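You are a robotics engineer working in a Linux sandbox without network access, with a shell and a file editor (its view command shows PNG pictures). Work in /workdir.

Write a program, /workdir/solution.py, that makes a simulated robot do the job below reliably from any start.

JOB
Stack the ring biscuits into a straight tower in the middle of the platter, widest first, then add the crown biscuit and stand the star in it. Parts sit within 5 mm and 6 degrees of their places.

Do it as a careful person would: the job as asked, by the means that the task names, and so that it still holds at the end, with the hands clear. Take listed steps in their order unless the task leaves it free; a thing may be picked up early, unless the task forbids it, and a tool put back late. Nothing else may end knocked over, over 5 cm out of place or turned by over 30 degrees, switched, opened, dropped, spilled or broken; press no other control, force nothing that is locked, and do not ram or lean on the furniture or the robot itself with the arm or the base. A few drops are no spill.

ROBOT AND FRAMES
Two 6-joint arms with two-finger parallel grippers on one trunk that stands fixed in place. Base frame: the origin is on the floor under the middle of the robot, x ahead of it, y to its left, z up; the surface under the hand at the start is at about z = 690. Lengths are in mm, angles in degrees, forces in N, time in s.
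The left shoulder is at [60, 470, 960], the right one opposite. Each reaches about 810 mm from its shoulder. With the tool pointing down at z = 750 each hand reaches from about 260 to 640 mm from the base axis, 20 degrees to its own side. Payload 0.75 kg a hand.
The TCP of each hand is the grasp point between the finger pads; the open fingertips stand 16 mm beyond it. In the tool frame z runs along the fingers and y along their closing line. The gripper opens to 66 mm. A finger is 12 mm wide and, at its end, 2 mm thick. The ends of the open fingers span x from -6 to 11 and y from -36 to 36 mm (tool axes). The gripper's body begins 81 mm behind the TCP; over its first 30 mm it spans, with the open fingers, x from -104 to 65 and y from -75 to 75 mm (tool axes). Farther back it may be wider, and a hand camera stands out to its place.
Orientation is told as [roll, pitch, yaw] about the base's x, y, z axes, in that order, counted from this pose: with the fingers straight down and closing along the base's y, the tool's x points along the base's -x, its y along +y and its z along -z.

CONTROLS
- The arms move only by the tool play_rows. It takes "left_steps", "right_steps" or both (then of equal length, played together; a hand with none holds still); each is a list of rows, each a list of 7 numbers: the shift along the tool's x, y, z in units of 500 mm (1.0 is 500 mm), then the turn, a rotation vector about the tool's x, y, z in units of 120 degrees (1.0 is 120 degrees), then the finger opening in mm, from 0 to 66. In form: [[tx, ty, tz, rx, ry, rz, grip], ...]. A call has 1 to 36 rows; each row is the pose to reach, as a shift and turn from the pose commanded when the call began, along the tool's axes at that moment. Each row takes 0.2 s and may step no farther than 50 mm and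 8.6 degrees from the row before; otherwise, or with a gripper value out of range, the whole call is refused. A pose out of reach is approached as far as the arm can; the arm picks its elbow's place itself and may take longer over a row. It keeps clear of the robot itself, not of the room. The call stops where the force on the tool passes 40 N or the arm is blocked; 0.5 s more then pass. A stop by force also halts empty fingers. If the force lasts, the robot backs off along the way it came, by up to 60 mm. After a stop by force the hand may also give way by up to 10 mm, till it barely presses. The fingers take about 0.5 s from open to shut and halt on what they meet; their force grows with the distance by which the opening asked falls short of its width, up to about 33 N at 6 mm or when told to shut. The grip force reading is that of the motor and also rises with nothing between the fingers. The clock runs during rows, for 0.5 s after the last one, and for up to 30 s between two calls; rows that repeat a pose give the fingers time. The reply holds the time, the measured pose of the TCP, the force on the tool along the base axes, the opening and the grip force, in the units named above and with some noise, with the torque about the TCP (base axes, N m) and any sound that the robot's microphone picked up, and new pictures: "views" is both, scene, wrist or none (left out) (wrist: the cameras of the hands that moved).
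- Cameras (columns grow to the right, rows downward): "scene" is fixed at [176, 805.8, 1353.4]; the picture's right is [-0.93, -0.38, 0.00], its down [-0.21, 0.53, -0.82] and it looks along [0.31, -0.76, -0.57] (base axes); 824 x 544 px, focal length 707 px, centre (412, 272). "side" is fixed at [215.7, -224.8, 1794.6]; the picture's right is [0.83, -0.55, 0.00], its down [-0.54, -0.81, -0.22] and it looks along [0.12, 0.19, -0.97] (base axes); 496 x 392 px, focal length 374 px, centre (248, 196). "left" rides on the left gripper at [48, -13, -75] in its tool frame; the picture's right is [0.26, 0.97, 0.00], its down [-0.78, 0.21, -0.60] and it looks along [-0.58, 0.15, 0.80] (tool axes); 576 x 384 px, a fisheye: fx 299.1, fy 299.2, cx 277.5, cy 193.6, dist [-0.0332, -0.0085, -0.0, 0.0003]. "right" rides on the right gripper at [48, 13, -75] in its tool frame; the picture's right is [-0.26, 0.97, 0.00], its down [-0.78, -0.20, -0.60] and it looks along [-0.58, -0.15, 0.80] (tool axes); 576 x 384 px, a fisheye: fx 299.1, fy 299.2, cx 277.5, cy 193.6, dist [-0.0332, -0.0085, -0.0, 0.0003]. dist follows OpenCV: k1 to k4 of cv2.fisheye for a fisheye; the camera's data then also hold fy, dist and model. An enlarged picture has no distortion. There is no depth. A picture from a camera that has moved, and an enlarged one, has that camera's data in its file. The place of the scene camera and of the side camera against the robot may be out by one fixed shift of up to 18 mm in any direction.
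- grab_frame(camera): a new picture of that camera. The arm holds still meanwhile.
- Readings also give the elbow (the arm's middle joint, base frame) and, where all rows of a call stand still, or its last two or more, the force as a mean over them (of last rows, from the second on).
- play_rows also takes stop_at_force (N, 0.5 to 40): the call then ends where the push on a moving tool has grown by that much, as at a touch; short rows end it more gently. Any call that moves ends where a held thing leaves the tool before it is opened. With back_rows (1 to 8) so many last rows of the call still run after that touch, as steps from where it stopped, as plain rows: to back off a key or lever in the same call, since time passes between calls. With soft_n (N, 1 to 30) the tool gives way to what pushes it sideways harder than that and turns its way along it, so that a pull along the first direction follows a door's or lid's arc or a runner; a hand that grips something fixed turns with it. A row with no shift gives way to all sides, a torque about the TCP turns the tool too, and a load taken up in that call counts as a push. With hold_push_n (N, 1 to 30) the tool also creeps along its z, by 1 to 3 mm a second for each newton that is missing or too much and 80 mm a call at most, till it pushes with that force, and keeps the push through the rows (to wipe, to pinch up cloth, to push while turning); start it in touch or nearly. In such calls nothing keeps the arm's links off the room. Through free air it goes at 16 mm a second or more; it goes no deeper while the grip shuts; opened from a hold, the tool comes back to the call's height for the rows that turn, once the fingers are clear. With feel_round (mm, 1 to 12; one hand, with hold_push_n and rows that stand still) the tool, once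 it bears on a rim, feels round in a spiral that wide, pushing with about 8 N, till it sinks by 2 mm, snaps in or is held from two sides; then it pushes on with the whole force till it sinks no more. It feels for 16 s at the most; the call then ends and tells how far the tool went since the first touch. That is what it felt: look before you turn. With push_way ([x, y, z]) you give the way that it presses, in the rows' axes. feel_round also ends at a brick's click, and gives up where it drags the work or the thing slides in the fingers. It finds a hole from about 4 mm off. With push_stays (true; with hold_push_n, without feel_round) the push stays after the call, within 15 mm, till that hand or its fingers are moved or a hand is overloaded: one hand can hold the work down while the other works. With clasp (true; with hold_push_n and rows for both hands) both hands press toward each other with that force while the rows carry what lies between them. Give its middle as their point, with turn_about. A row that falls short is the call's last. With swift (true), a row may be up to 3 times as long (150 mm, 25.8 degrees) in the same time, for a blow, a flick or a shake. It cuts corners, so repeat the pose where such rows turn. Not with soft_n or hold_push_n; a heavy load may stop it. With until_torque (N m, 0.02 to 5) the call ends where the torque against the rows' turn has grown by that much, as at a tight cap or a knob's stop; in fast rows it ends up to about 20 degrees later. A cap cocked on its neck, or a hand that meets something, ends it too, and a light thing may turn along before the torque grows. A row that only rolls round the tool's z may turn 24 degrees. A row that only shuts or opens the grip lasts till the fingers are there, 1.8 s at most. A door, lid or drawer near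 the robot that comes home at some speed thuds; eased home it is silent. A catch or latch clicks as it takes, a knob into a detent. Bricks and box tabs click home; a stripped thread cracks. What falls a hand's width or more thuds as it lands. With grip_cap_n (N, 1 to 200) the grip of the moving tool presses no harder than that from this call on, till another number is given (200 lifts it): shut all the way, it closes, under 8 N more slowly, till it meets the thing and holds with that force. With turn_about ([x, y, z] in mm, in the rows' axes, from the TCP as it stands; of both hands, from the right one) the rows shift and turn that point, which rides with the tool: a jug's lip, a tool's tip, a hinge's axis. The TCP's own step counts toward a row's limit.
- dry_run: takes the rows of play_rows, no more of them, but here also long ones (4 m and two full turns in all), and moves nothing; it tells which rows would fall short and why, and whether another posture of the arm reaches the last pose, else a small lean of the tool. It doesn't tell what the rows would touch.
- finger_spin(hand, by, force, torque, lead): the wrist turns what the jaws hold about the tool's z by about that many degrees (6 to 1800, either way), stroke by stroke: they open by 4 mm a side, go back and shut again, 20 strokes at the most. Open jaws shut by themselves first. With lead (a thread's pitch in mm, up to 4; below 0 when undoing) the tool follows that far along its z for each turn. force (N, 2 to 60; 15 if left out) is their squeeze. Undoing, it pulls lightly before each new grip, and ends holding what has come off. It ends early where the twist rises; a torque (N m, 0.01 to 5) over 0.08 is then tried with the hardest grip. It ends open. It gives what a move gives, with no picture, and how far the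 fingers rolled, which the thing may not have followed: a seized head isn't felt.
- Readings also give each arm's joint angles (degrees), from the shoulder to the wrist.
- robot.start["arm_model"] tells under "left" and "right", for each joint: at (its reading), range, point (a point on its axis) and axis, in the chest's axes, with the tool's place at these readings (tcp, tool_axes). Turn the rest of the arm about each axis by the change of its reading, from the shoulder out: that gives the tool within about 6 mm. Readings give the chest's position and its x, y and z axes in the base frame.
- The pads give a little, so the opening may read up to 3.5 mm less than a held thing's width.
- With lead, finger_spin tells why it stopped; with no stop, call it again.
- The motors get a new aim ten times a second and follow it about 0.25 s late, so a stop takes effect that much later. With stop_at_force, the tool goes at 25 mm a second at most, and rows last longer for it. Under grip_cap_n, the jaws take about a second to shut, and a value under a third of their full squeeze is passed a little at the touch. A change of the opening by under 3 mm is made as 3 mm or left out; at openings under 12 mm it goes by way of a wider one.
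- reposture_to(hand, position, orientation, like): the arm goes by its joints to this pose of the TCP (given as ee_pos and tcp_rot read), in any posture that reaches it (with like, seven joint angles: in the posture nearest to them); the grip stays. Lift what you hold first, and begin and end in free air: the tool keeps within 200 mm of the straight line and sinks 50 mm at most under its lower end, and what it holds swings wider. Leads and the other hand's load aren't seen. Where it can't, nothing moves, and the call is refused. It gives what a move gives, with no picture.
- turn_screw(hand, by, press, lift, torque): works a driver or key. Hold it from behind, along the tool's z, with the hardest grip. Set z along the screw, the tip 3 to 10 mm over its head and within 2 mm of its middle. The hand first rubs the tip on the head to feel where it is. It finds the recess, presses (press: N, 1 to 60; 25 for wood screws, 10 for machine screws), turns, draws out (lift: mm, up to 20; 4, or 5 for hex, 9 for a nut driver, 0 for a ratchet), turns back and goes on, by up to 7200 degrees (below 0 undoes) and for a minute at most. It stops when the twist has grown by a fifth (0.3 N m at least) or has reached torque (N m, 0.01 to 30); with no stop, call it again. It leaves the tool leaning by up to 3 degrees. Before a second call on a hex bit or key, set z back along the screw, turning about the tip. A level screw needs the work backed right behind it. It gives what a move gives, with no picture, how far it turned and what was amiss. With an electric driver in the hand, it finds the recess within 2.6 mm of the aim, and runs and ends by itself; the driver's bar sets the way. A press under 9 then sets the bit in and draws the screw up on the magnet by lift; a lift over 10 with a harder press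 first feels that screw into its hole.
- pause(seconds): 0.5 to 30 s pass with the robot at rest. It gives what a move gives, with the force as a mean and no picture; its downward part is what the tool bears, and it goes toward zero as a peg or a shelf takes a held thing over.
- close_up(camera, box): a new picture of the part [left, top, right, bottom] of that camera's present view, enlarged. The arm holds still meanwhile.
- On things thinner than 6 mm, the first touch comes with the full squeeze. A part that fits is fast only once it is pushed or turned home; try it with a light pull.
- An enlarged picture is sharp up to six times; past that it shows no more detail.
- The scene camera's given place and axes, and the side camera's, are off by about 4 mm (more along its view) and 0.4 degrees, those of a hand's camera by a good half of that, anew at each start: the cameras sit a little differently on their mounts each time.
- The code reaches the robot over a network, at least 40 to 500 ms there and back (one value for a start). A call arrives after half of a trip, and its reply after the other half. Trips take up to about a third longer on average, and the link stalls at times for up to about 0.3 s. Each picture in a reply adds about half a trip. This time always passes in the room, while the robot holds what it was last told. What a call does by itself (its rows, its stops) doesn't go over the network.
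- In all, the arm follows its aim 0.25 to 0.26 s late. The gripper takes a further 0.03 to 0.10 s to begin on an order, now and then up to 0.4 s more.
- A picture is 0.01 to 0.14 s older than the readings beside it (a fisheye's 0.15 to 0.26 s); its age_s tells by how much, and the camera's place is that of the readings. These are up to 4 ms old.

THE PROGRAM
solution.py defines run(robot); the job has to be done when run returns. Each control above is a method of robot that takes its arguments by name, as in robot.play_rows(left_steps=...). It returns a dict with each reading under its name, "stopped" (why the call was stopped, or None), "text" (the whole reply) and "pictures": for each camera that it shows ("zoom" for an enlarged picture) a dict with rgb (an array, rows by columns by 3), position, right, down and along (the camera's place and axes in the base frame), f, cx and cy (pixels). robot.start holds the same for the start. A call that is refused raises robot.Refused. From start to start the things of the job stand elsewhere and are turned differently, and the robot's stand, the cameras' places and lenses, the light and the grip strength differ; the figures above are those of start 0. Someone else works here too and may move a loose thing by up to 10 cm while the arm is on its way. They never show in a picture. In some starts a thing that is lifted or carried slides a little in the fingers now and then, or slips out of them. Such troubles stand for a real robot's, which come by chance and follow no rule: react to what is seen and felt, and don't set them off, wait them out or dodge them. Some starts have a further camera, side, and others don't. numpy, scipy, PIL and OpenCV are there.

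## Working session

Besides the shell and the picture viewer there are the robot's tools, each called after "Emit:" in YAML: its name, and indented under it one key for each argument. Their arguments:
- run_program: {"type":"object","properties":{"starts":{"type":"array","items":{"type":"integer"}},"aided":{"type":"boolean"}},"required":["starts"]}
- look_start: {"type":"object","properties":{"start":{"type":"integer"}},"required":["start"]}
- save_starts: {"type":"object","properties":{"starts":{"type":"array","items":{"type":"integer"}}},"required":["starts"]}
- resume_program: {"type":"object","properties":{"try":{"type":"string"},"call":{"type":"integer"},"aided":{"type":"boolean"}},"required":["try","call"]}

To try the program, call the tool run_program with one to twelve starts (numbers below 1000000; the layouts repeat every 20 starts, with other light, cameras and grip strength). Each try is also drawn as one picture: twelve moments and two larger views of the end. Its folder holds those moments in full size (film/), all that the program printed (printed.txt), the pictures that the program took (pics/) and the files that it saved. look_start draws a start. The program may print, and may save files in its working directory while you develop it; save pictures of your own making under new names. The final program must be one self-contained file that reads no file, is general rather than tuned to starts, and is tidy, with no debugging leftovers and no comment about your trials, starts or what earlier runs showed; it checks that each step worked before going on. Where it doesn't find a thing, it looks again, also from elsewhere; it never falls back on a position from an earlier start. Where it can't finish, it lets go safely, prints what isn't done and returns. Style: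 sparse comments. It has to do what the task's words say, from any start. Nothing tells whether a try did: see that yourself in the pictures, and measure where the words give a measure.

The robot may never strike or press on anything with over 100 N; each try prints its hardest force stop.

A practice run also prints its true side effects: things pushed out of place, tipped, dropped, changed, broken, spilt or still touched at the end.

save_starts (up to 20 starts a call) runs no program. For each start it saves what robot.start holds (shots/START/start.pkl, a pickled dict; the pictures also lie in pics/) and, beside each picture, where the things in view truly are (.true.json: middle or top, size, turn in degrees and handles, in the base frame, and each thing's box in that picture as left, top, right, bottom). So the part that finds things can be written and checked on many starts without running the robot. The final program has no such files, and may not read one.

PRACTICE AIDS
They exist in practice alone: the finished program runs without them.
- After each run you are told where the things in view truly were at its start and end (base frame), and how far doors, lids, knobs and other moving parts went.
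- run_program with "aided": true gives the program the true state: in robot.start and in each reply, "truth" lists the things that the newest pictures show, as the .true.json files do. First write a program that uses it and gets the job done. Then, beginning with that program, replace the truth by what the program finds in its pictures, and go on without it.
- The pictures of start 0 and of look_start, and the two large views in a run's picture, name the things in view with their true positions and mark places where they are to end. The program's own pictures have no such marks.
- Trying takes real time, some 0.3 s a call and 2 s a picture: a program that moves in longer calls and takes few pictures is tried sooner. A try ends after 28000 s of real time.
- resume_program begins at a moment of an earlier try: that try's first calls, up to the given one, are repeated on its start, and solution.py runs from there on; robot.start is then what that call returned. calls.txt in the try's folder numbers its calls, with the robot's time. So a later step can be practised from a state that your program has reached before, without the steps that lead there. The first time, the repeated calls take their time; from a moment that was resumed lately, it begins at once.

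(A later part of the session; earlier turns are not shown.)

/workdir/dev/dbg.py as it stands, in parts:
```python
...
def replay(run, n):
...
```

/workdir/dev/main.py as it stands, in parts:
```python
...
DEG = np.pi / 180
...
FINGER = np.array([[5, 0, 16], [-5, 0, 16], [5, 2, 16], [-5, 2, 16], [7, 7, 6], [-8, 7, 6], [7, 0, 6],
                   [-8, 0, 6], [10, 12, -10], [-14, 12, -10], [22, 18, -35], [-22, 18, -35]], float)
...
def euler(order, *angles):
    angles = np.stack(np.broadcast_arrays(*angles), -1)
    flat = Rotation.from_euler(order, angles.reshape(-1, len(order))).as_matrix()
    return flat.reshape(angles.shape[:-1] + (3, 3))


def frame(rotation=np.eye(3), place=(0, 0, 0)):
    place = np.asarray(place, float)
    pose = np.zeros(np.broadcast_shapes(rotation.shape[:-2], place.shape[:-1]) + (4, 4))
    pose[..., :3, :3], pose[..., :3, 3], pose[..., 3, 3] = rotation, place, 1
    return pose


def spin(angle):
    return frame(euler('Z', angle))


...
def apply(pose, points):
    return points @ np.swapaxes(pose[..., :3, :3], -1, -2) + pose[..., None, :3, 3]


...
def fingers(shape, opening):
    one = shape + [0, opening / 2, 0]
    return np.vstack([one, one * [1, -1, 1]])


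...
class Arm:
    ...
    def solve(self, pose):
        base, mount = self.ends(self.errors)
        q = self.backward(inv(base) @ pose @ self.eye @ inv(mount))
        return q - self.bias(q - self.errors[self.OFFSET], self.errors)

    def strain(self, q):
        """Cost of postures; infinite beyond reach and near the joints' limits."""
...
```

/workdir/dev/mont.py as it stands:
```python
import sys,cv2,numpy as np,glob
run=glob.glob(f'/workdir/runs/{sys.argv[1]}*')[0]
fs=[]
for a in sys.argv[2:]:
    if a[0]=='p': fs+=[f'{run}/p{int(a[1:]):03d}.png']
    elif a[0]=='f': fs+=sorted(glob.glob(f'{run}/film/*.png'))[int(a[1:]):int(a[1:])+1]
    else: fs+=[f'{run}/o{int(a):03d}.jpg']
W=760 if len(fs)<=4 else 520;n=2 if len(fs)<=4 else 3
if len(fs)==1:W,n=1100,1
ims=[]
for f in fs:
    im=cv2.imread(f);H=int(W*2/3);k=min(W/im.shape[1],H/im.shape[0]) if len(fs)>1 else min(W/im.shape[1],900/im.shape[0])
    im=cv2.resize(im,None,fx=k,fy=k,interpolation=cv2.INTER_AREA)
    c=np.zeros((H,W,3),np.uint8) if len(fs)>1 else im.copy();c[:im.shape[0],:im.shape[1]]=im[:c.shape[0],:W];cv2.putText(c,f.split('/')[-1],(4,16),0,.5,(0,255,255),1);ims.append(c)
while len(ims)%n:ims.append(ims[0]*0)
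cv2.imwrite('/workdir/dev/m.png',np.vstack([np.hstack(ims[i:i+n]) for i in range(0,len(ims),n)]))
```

View /workdir/runs/022_start106/film.png

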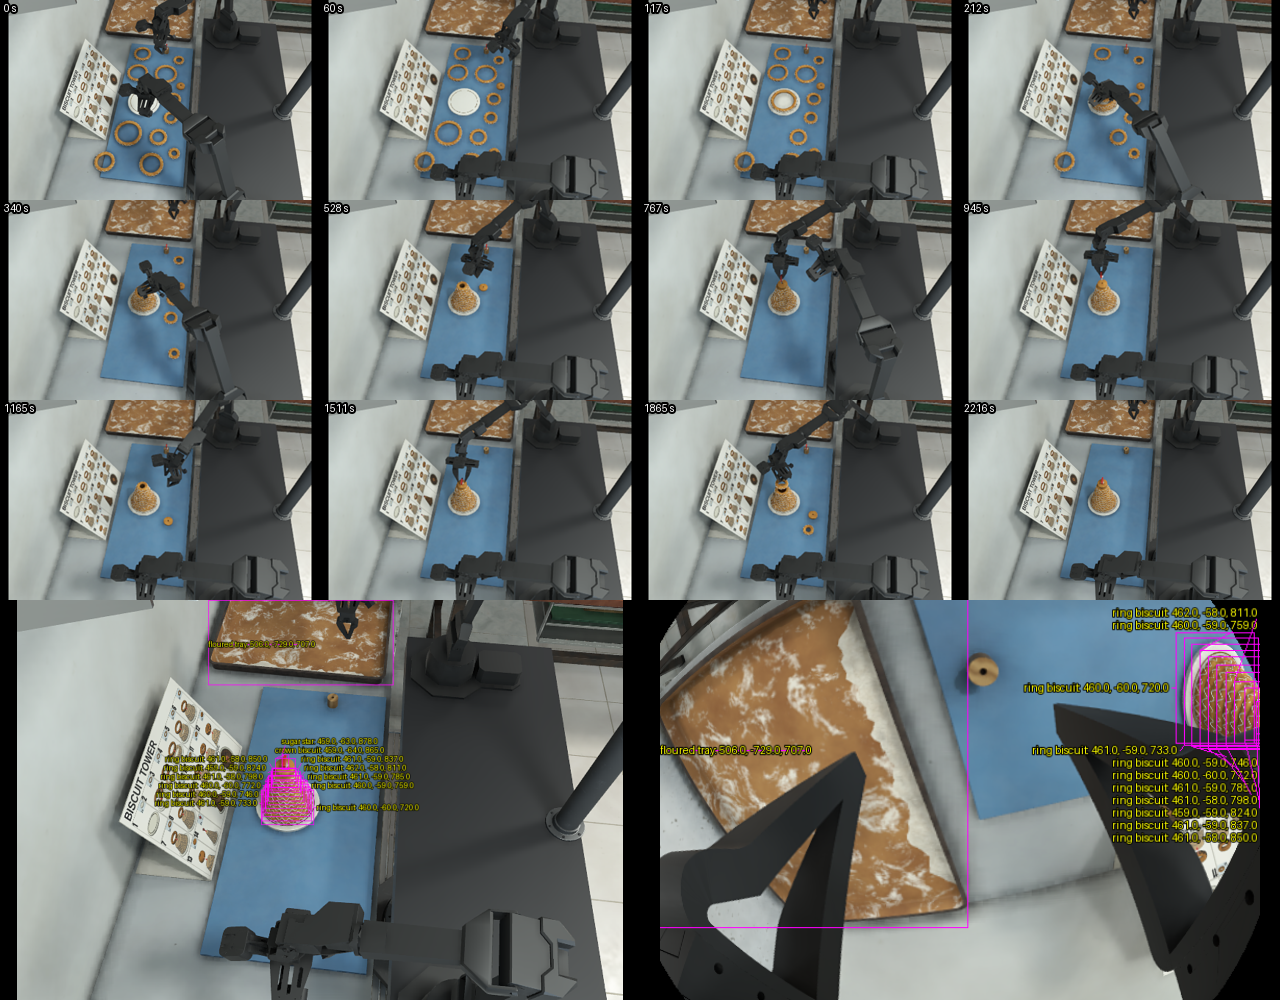

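```bash
cd /workdir; ls runs/022_start106/o2[45]*.jpg runs/022_start106/o11[01]*.jpg | tr '\n' ' ' | sed 's/runs.022_start106.//g'; sed -n '/^\[241/,/^\[262/p' runs/022_start106/dbg.txt | cut -c1-170; tail -3 runs/022_start106/printed.txt; tail -5 runs/022_start106/calls.txt
```

```text
o1100.jpg o1101.jpg o1106.jpg o1107.jpg o1109.jpg o1110.jpg o1112.jpg o1114.jpg o1117.jpg o1119.jpg o241.jpg o247.jpg o256.jpg o258.jpg [241   520s]   look right cam [-0.1 -0.1  0.1 -0.  -0.  -0. ] + [] - [] [('crown', array([-0.4, -1.3,  0.1]))] 
[241   520s]   watch crown [104.9 100.   94.4] [ 278.2 -183.5  745.3] [-0.4 -1.3] true None
[241   520s] PICKED crown
[241   520s]     crown known [ 278.2 -183.5  745.3] tilt 1.3 
[242   525s]   reply play_rows stopped in row 13 (right hand): the held thing left the tool; the commanded pose is now the measured one {'heard': 'thud', 'stopped in row 
[242   525s] TROUBLE the right arm stopped: stopped in row 13 (right hand): the held thing left the tool; the commanded pose is now the measured one
[244   528s]   glide right [-0.2 -1.2 -2.8 -0.5  0.3  0.2] [-0.2 -0.2 -3.2]
[246   533s]   travel right [461.5 -57.3 907.5] [-0.8 -0.  -0.5 -0.1  0.1  0.2]
[247   533s]   look right cam [ 0.2 -0.1  0.5 -0.   0.  -0. ] + [] - [] [] 
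[247   533s]   look right cam [ 0.   0.1 -0.  -0.  -0.   0. ] + [] - [] [('crown', array([-2.8,  3.2,  0. ]))] 
[247   533s]   watch crown [ 2.5 11.2 11.1] [462.  -51.8 897.7] [ 0.2 -0.6] true None
[248   540s]   travel right [ 279.8 -184.1  755.9] [ 1.  -0.1  0.3 -0.  -0.2  0. ]
[249   543s]   glide right [ 0.8  0.7  0.1  0.1 -0.1  0.1] [-1.1 -3.1  3.2]
[250   545s]   grip right 11 10.9 0.0
[251   548s]   glide right [ 0.1  0.  -0.4  0.  -0.   0.1] [ 3.2  3.5 -4.3]
[251   548s] TROUBLE crown was not held as planned
[253   552s]   glide right [ 0.4 -0.6 -0.9 -0.2 -0.1 -0.1] [-0.8 -0.1 -3.3]
[255   556s]   travel right [ 242.3 -183.7  874.7] [-0.1 -0.4  0.7 -0.2  0.  -0.1]
[256   556s]   look right cam [ 0.1 -0.6 -0.  -0.1 -0.  -0. ] + ['crown'] - [] [] 
[256   556s] PLAN crown 1.1 right lean 10 aside 0 open 60 spin 10 to [462.6 -56.  865.2]
[257   561s]   travel right [ 371.5 -157.2  781.2] [-0.5  0.2 -0.3  0.1  0.   0. ]
[258   561s]   look right cam [ 0.  -0.   0.2  0.1 -0.1  0. ] + [] - [] [('crown', array([-1.5,  0.1,  0.1]))] 
[258   561s]   look right cam [-0.1 -0.1 -0.   0.  -0.  -0. ] + [] - [] [('crown', array([-1.8, -0.8,  7.1]))] 
[258   561s]   watch crown [128.5 100.  100. ] [ 370.3 -157.5  718.3] [0.3 0.5] true None
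[259   564s]   glide right [-0.3 -1.5 -0.2 -0.2  0.3 -0.2] [-0.8 -2.3  1.7]
[260   564s]   look right cam [ 0.   0.   0.1  0.  -0.   0. ] + [] - [] [] 
[260   564s]   watch crown [126. 100. 100.] [ 369.7 -157.6  718.3] [2.8 0.4] true None
[260   564s]   settle right [-0.2 -1.4 -0.2 -0.3 -2.3 -0.1] [-0.8 -2.3  1.7]
[261   567s]   glide right [-0.7  0.3  0.1 -0.1 -0.2  0.2] [-3.5 -2.2  2.4]
[261   567s]   settle right [-0.7  0.3  0.1 -0.1 -0.2  0.2] [-3.5 -2.2  2.4]
[262   570s]   grip right 0 45.8 9.7
[718  1406s] TROUBLE the stem did not go in
[744  1441s] TROUBLE the stem did not go in
[1120  2216s] END cpu 97
1116 2205.4 s play_rows
1117 2205.8 s grab_frame
1118 2210.1 s play_rows
1119 2210.5 s grab_frame
1120 2216.2 s play_rows
```

```bash
cd /workdir; python - <<'EOF'
import pickle
L=pickle.load(open('runs/022_start106/log.pkl','rb'))
for n in range(239,248):
    r=L['calls'][n-1][2]
    print(n,L['calls'][n-1][0],r.get('right_opening'),r.get('right_gripper_force'),r.get('right_ee_pos'),r.get('heard'))
EOF
python dev/mont.py 022_start106 256 260 1107 1110
```

```text
239 play_rows 44.9 9.6 [274.0, -181.3, 723.5] None
240 play_rows 44.9 9.4 [273.2, -182.1, 758.0] None
241 grab_frame None None None None
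242 play_rows 20.4 0.0 [388.6, -85.1, 869.6] thud
243 reposture_to 0.0 1.2 [388.6, -85.2, 869.6] None
244 play_rows 0.0 1.2 [388.4, -86.5, 906.8] None
245 reposture_to 0.0 1.6 [389.2, -85.3, 907.2] None
246 play_rows 0.0 1.8 [458.9, -57.1, 910.1] None
247 grab_frame None None None None
```

View /workdir/dev/m.png

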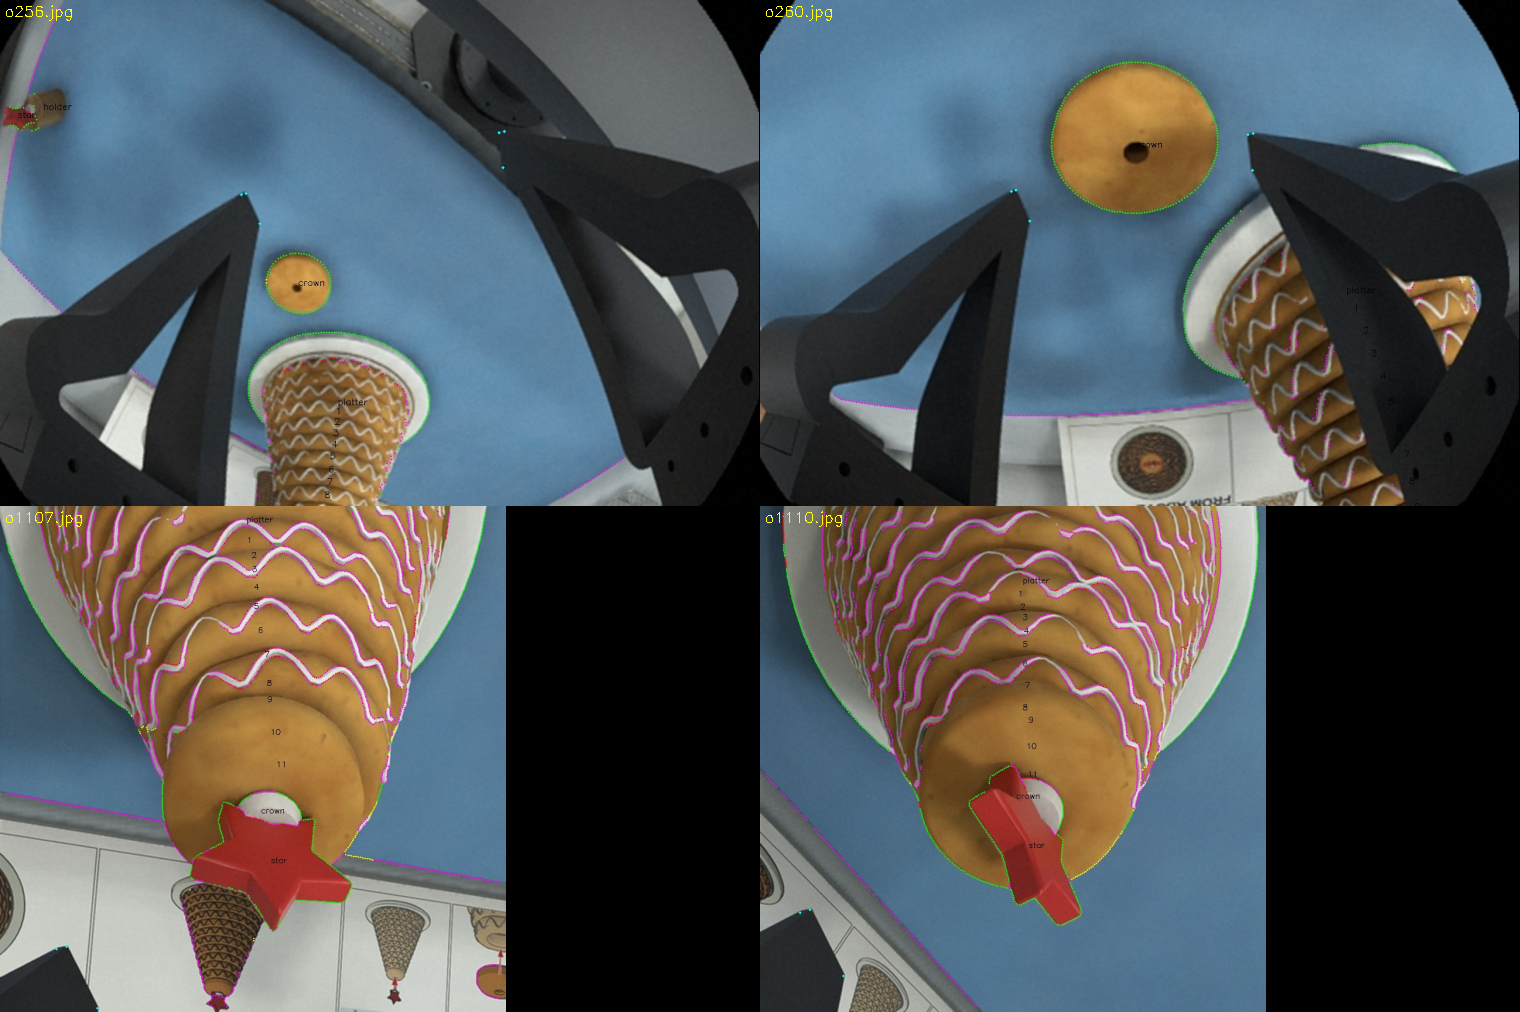

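```bash
cd /workdir; sed -n '/^\[214/,/^\[240/p' runs/021_start20/dbg.txt | grep "watch\|+ \['" | cut -c1-150; grep "watch ring 7" runs/021_start20/dbg.txt | head -3 | cut -c1-120
```

```text
[220   419s]   look left cam [ 0.6  0.2 -0.   0.1  0.1  0. ] + ['ring 7'] - [] [] 0.6s
[232   452s]   watch ring 7 [298.2  99.7 100. ] [423.4  92.5 709.9] [ 0.4 -0.2] true ([431.0, 100.0, 708.0], 180, -113.0)
[234   455s]   watch ring 7 [185.3  94.6  88.9] [422.8  92.3 709.9] [ 0.6 -0.1] true ([431.0, 100.0, 708.0], 180, -113.0)
[239   464s]   watch ring 7 [146.8  94.4  77.8] [420.6  92.1 743.8] [0.8 0.4] true ([429.0, 100.0, 743.0], 180, -110.0)
[205   390s]   watch ring 7 [205.5  98.3  72.2] [401.8 177.4 708.1] [ 0.1 -0.2] true ([409.0, 185.0, 708.0], 0, 150.0)
[207   392s]   watch ring 7 [181.8  96.   94.4] [401.6 178.3 708.1] [ 0.1 -0.2] true ([409.0, 185.0, 708.0], 0, 150.0)
[211   401s]   watch ring 7 [170.2  91.5  83.3] [402.6 178.4 741.7] [0.2 0.3] true ([410.0, 186.0, 743.0], 0, 149.0)
```

```bash
cd /workdir; python - <<'EOF'
import cv2,numpy as np
ims=[cv2.imread('runs/021_start20/p%03d.png'%n) for n in (207,211,234,239)]
ims=[cv2.resize(i[:260,90:480],None,fx=2,fy=2,interpolation=cv2.INTER_CUBIC) for i in ims]
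cv2.imwrite('dev/m.png',np.vstack([np.hstack(ims[:2]),np.hstack(ims[2:])]))
EOF
```

```text
(no output)
```

View /workdir/dev/m.png

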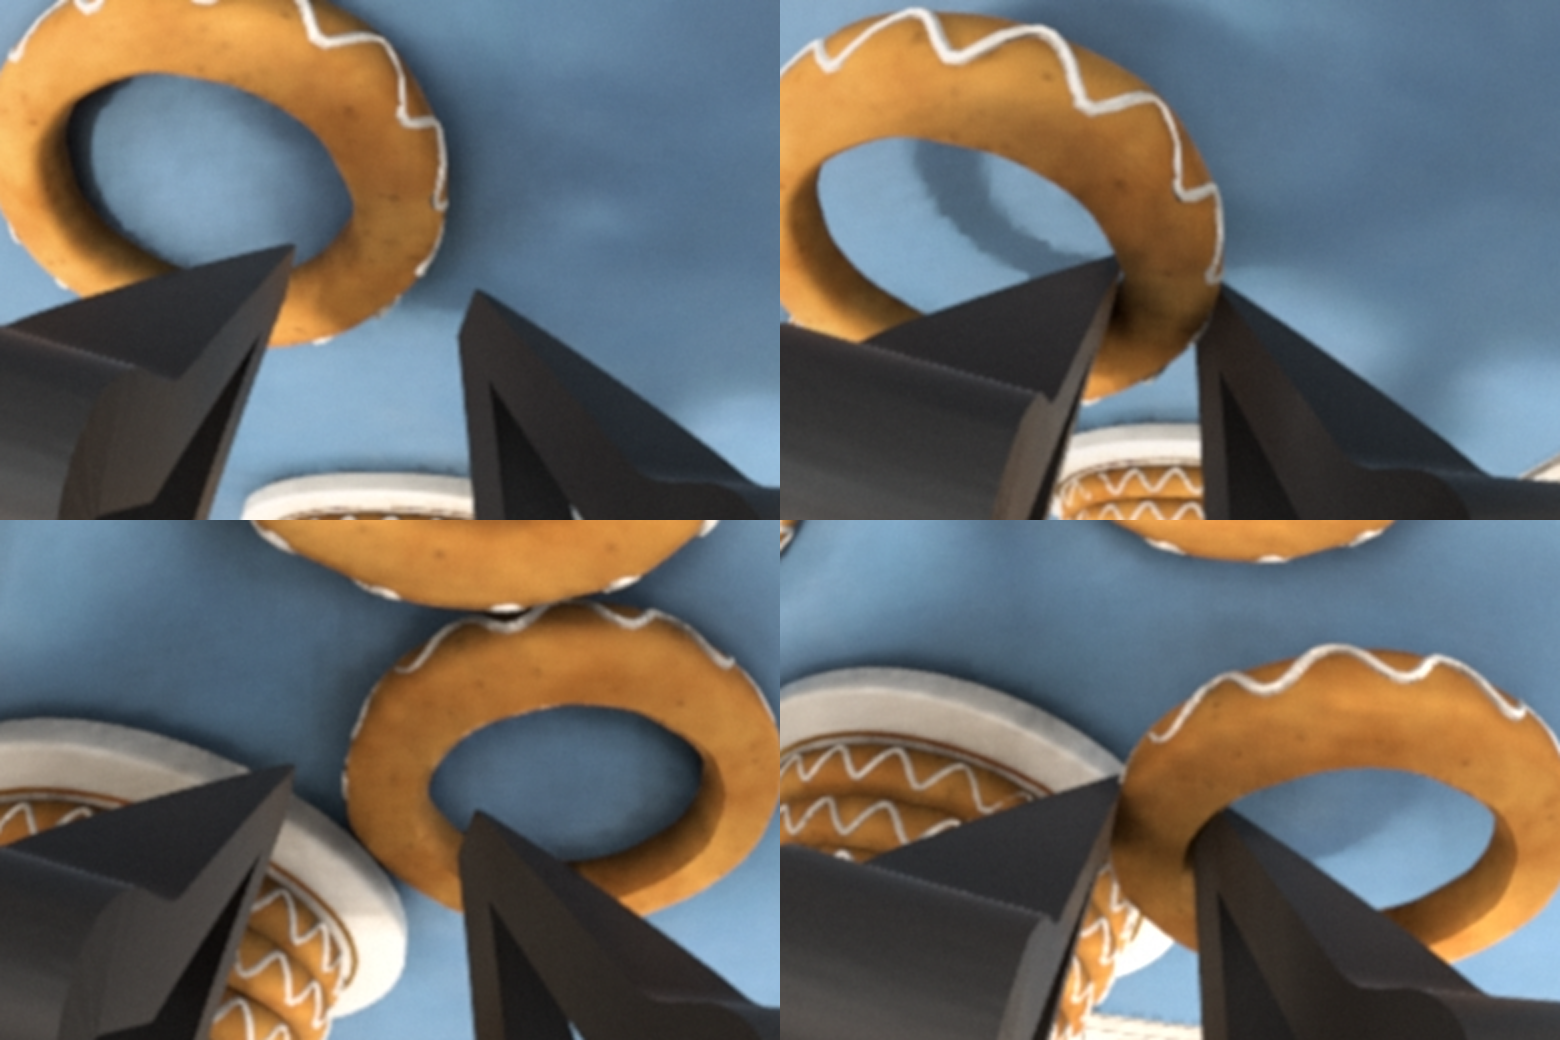

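```bash
cd /workdir/dev; cp main.py main_v6.py; cat > h1.py <<'EOF'
from dbg import *
job,arm,view=replay('022_start106',260)
W=job.world
print(arm.limits/DEG)
FLIP=frame(euler('X',np.pi))
rng=np.random.default_rng(0)
for giver,taker in (job.arms,job.arms[::-1]):
  for part in (job.crown,W.biscuits[7],W.biscuits[0]):
    grasps=part.grasps()
    for gi in range(len(grasps)):
        tool,op,ex=grasps[gi]
        lean=np.arcsin(tool[0,2])/DEG
        if round(lean) not in (0,20,40) : continue
        N=20000
        yaw,pitch,roll=rng.uniform(-1,1,(3,N))*np.array([[60],[60],[180]])*DEG
        poses=frame(euler('ZYZ',yaw+giver.side*np.pi/2,np.pi/2+pitch,roll),rng.uniform(-1,1,(N,3))*[100,100,60]+[430,0,990])
        c1=giver.strain(giver.solve(poses@tool))
        ok=np.argsort(c1)[:N//5];poses=poses[ok];c1=c1[ok];yaw=yaw[ok];pitch=pitch[ok];roll=roll[ok]
        best=(np.inf,)
        for t2,op2,ex2 in grasps:
            for ang in np.arange(0,360,90)*DEG:
                rel=FLIP@spin(ang)@t2
                a=apply(tool,fingers(FINGER,op));b=apply(rel,fingers(FINGER,op2))
                if cKDTree(a).query(b)[0].min()<14: continue
                c=c1+taker.strain(taker.solve(poses@rel))+ex2
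                n=c.argmin()
                if c[n]<best[0]:best=(c[n],np.arcsin(t2[0,2])/DEG,ang/DEG,poses[n][:3,3],poses[n][:3,2]*100,giver.solve(poses[n]@tool)/DEG,taker.solve(poses[n]@rel)/DEG)
        print(giver.name,part.name,'lean %.0f aside %.0f'%(lean,tool[1,3]),'cost %.1f'%best[0],*[np.round(b) for b in best[1:]])
EOF
python h1.py
```

```text
[[-175. -104.    2. -175. -105. -175.]
 [ 175.   70.  178.  175.  126.  175.]]
left crown lean 0 aside 0 cost 1.9 15.0 90.0 [361. -99. 940.] [-73.  45.  52.] [-74.  37.  77.  70.  38.  15.] [ 29.  57.  73.  88. 118.  34.]
left crown lean 20 aside 0 cost 1.9 10.0 270.0 [ 335.   46. 1015.] [ 78.  46. -42.] [-35.  46.  72. -89. 107. -38.] [ 73.  16.  95. -68.  30. -40.]
left crown lean 40 aside 0 cost 1.5 10.0 270.0 [395.  90. 984.] [ 69.  43. -58.] [-27.  51.  60. -77. 110. -58.] [ 65.  30.  74. -36.  30. -56.]
left ring 8 lean 0 aside 31 cost 1.6 10.0 180.0 [ 403.  -97. 1033.] [-52.  61.  60.] [-60.  31.  62.  14.  36.   5.] [ 27.  44.  91. 106. 114.  25.]
left ring 8 lean 0 aside -31 cost 1.9 10.0 180.0 [ 377.  -74. 1039.] [-42.  66.  62.] [-65.  22.  77.  12.  30.   3.] [ 30.  44.  84. 115. 106.  32.]
left ring 8 lean 20 aside 31 cost 1.6 5.0 180.0 [424.  90. 948.] [ 50.  49. -72.] [ -27.   61.   77. -105.  116.  -24.] [ 57.  35.  67. -14.  30. -18.]
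left ring 8 lean 20 aside -31 cost 1.9 5.0 180.0 [ 347.   79. 1001.] [ 62.  43. -66.] [ -31.   49.   82. -108.  113.  -15.] [ 74.  25.  82. -47.  36.   7.]
left ring 8 lean 40 aside 30 cost 1.3 5.0 180.0 [356.  99. 985.] [ 54.  41. -74.] [-26.  41.  91. -83. 109. -42.] [ 67.  29.  72. -31.  40.  27.]
left ring 8 lean 40 aside -30 cost 1.5 5.0 180.0 [338.  97. 988.] [ 52.  40. -76.] [-28.  41.  91. -96. 103. -32.] [ 74.  31.  69. -33.  44.  16.]
left ring 1 lean 0 aside 59 cost 1.6 15.0 180.0 [346. -89. 971.] [-61.  47.  64.] [-66.  27.  77.  39.  36. -27.] [ 31.  49. 100.  93. 118.   8.]
left ring 1 lean 0 aside -59 cost 1.8 15.0 90.0 [346. -98. 992.] [-49.  53.  69.] [-71.  24.  88.  37.  29.  41.] [ 29.  42. 107.  96. 120.  29.]
left ring 1 lean 20 aside 59 cost 1.4 5.0 180.0 [ 407.   84. 1037.] [ 56.  53. -64.] [-27.  43.  90. -97. 113. -38.] [ 56.  25.  69. -15.  31.  -6.]
left ring 1 lean 20 aside -59 cost 1.9 10.0 90.0 [ 340.  -88. 1042.] [-71.  47.  53.] [-65.  17.  89.  17.  28.  90.] [ 31.  40.  98.  94. 119.   8.]
left ring 1 lean 40 aside 59 cost 1.2 5.0 180.0 [345.  92. 941.] [ 44.  44. -78.] [-27.  43. 103. -84. 107. -33.] [ 62.  28.  80. -21.  30.  18.]
left ring 1 lean 40 aside -59 cost 1.6 5.0 180.0 [403.  82. 970.] [ 40.  53. -75.] [-26.  55.  63. -96.  97. -57.] [ 67.  31.  74. -17.  30.   6.]
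right crown lean 0 aside 0 cost 2.1 10.0 90.0 [ 415.   86. 1043.] [-46. -62.  63.] [59. 28. 65. -7. 35. 56.] [ -28.   48.   79. -114.  110.  -27.]
right crown lean 20 aside 0 cost 1.8 5.0 90.0 [347. -91. 991.] [ 69. -51. -51.] [ 30.  47.  78.  86. 114.  52.] [-72.  27.  83.  63.  28.   9.]
right crown lean 40 aside 0 cost 1.5 10.0 90.0 [ 389.  -68. 1026.] [ 70. -44. -56.] [ 28.  43.  66.  80. 104.  49.] [-65.  25.  76.  34.  32.  57.]
right ring 8 lean 0 aside 31 cost 1.9 15.0 180.0 [364.  90. 986.] [-47. -55.  69.] [ 69.  28.  74. -25.  34.   9.] [ -30.   54.   79. -109.  113.  -40.]
right ring 8 lean 0 aside -31 cost 1.7 15.0 180.0 [431.  97. 982.] [-62. -51.  60.] [ 60.  36.  61. -30.  35. -14.] [ -26.   60.   70. -102.  117.  -19.]
right ring 8 lean 20 aside 31 cost 1.8 5.0 180.0 [ 383.  -92. 1000.] [ 57. -45. -69.] [ 28.  50.  79. 110. 112.  13.] [-70.  30.  72.  36.  36.  -5.]
right ring 8 lean 20 aside -31 cost 1.5 5.0 180.0 [420. -97. 964.] [ 48. -52. -71.] [ 26.  54.  86. 103. 114.  21.] [-58.  36.  63.  11.  32.   6.]
right ring 8 lean 40 aside 30 cost 1.4 5.0 180.0 [465. -99. 940.] [ 38. -59. -71.] [20. 57. 65. 94. 95. 45.] [-58.  42.  61.  -2.  28.  13.]
right ring 8 lean 40 aside -30 cost 1.2 5.0 180.0 [438. -92. 967.] [ 47. -50. -73.] [ 22.  49.  76.  87. 106.  46.] [-56.  37.  62.  12.  34. -12.]
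right ring 1 lean 0 aside 59 cost 1.8 10.0 90.0 [ 483.   69. 1030.] [-40. -78.  48.] [53. 33. 59. 20. 28. 23.] [ -27.   49.   81. -109.  100.  -17.]
right ring 1 lean 0 aside -59 cost 1.5 10.0 180.0 [ 338.   93. 1042.] [-51. -57.  65.] [ 62.  21.  72. -17.  38.   4.] [ -32.   37.  108. -102.  119.  -32.]
right ring 1 lean 20 aside 59 cost 2.0 10.0 90.0 [345. -75. 961.] [ 77. -54. -33.] [ 31.  48.  68.  87. 101.  27.] [-74.  28.  82.  75.  28.  32.]
right ring 1 lean 20 aside -59 cost 1.4 10.0 90.0 [378. -72. 975.] [ 76. -46. -46.] [ 27.  47.  84.  81. 113.  26.] [-68.  30.  72.  49.  31.  45.]
right ring 1 lean 40 aside 59 cost 1.5 5.0 180.0 [ 415.  -85. 1045.] [ 46. -58. -67.] [24. 45. 61. 92. 93. 58.] [-66.  29.  67.  19.  33. -12.]
right ring 1 lean 40 aside -59 cost 1.1 5.0 180.0 [ 452.  -71. 1037.] [ 58. -56. -59.] [23. 35. 85. 86. 95. 36.] [-51.  30.  64.   8.  29.  10.]
```

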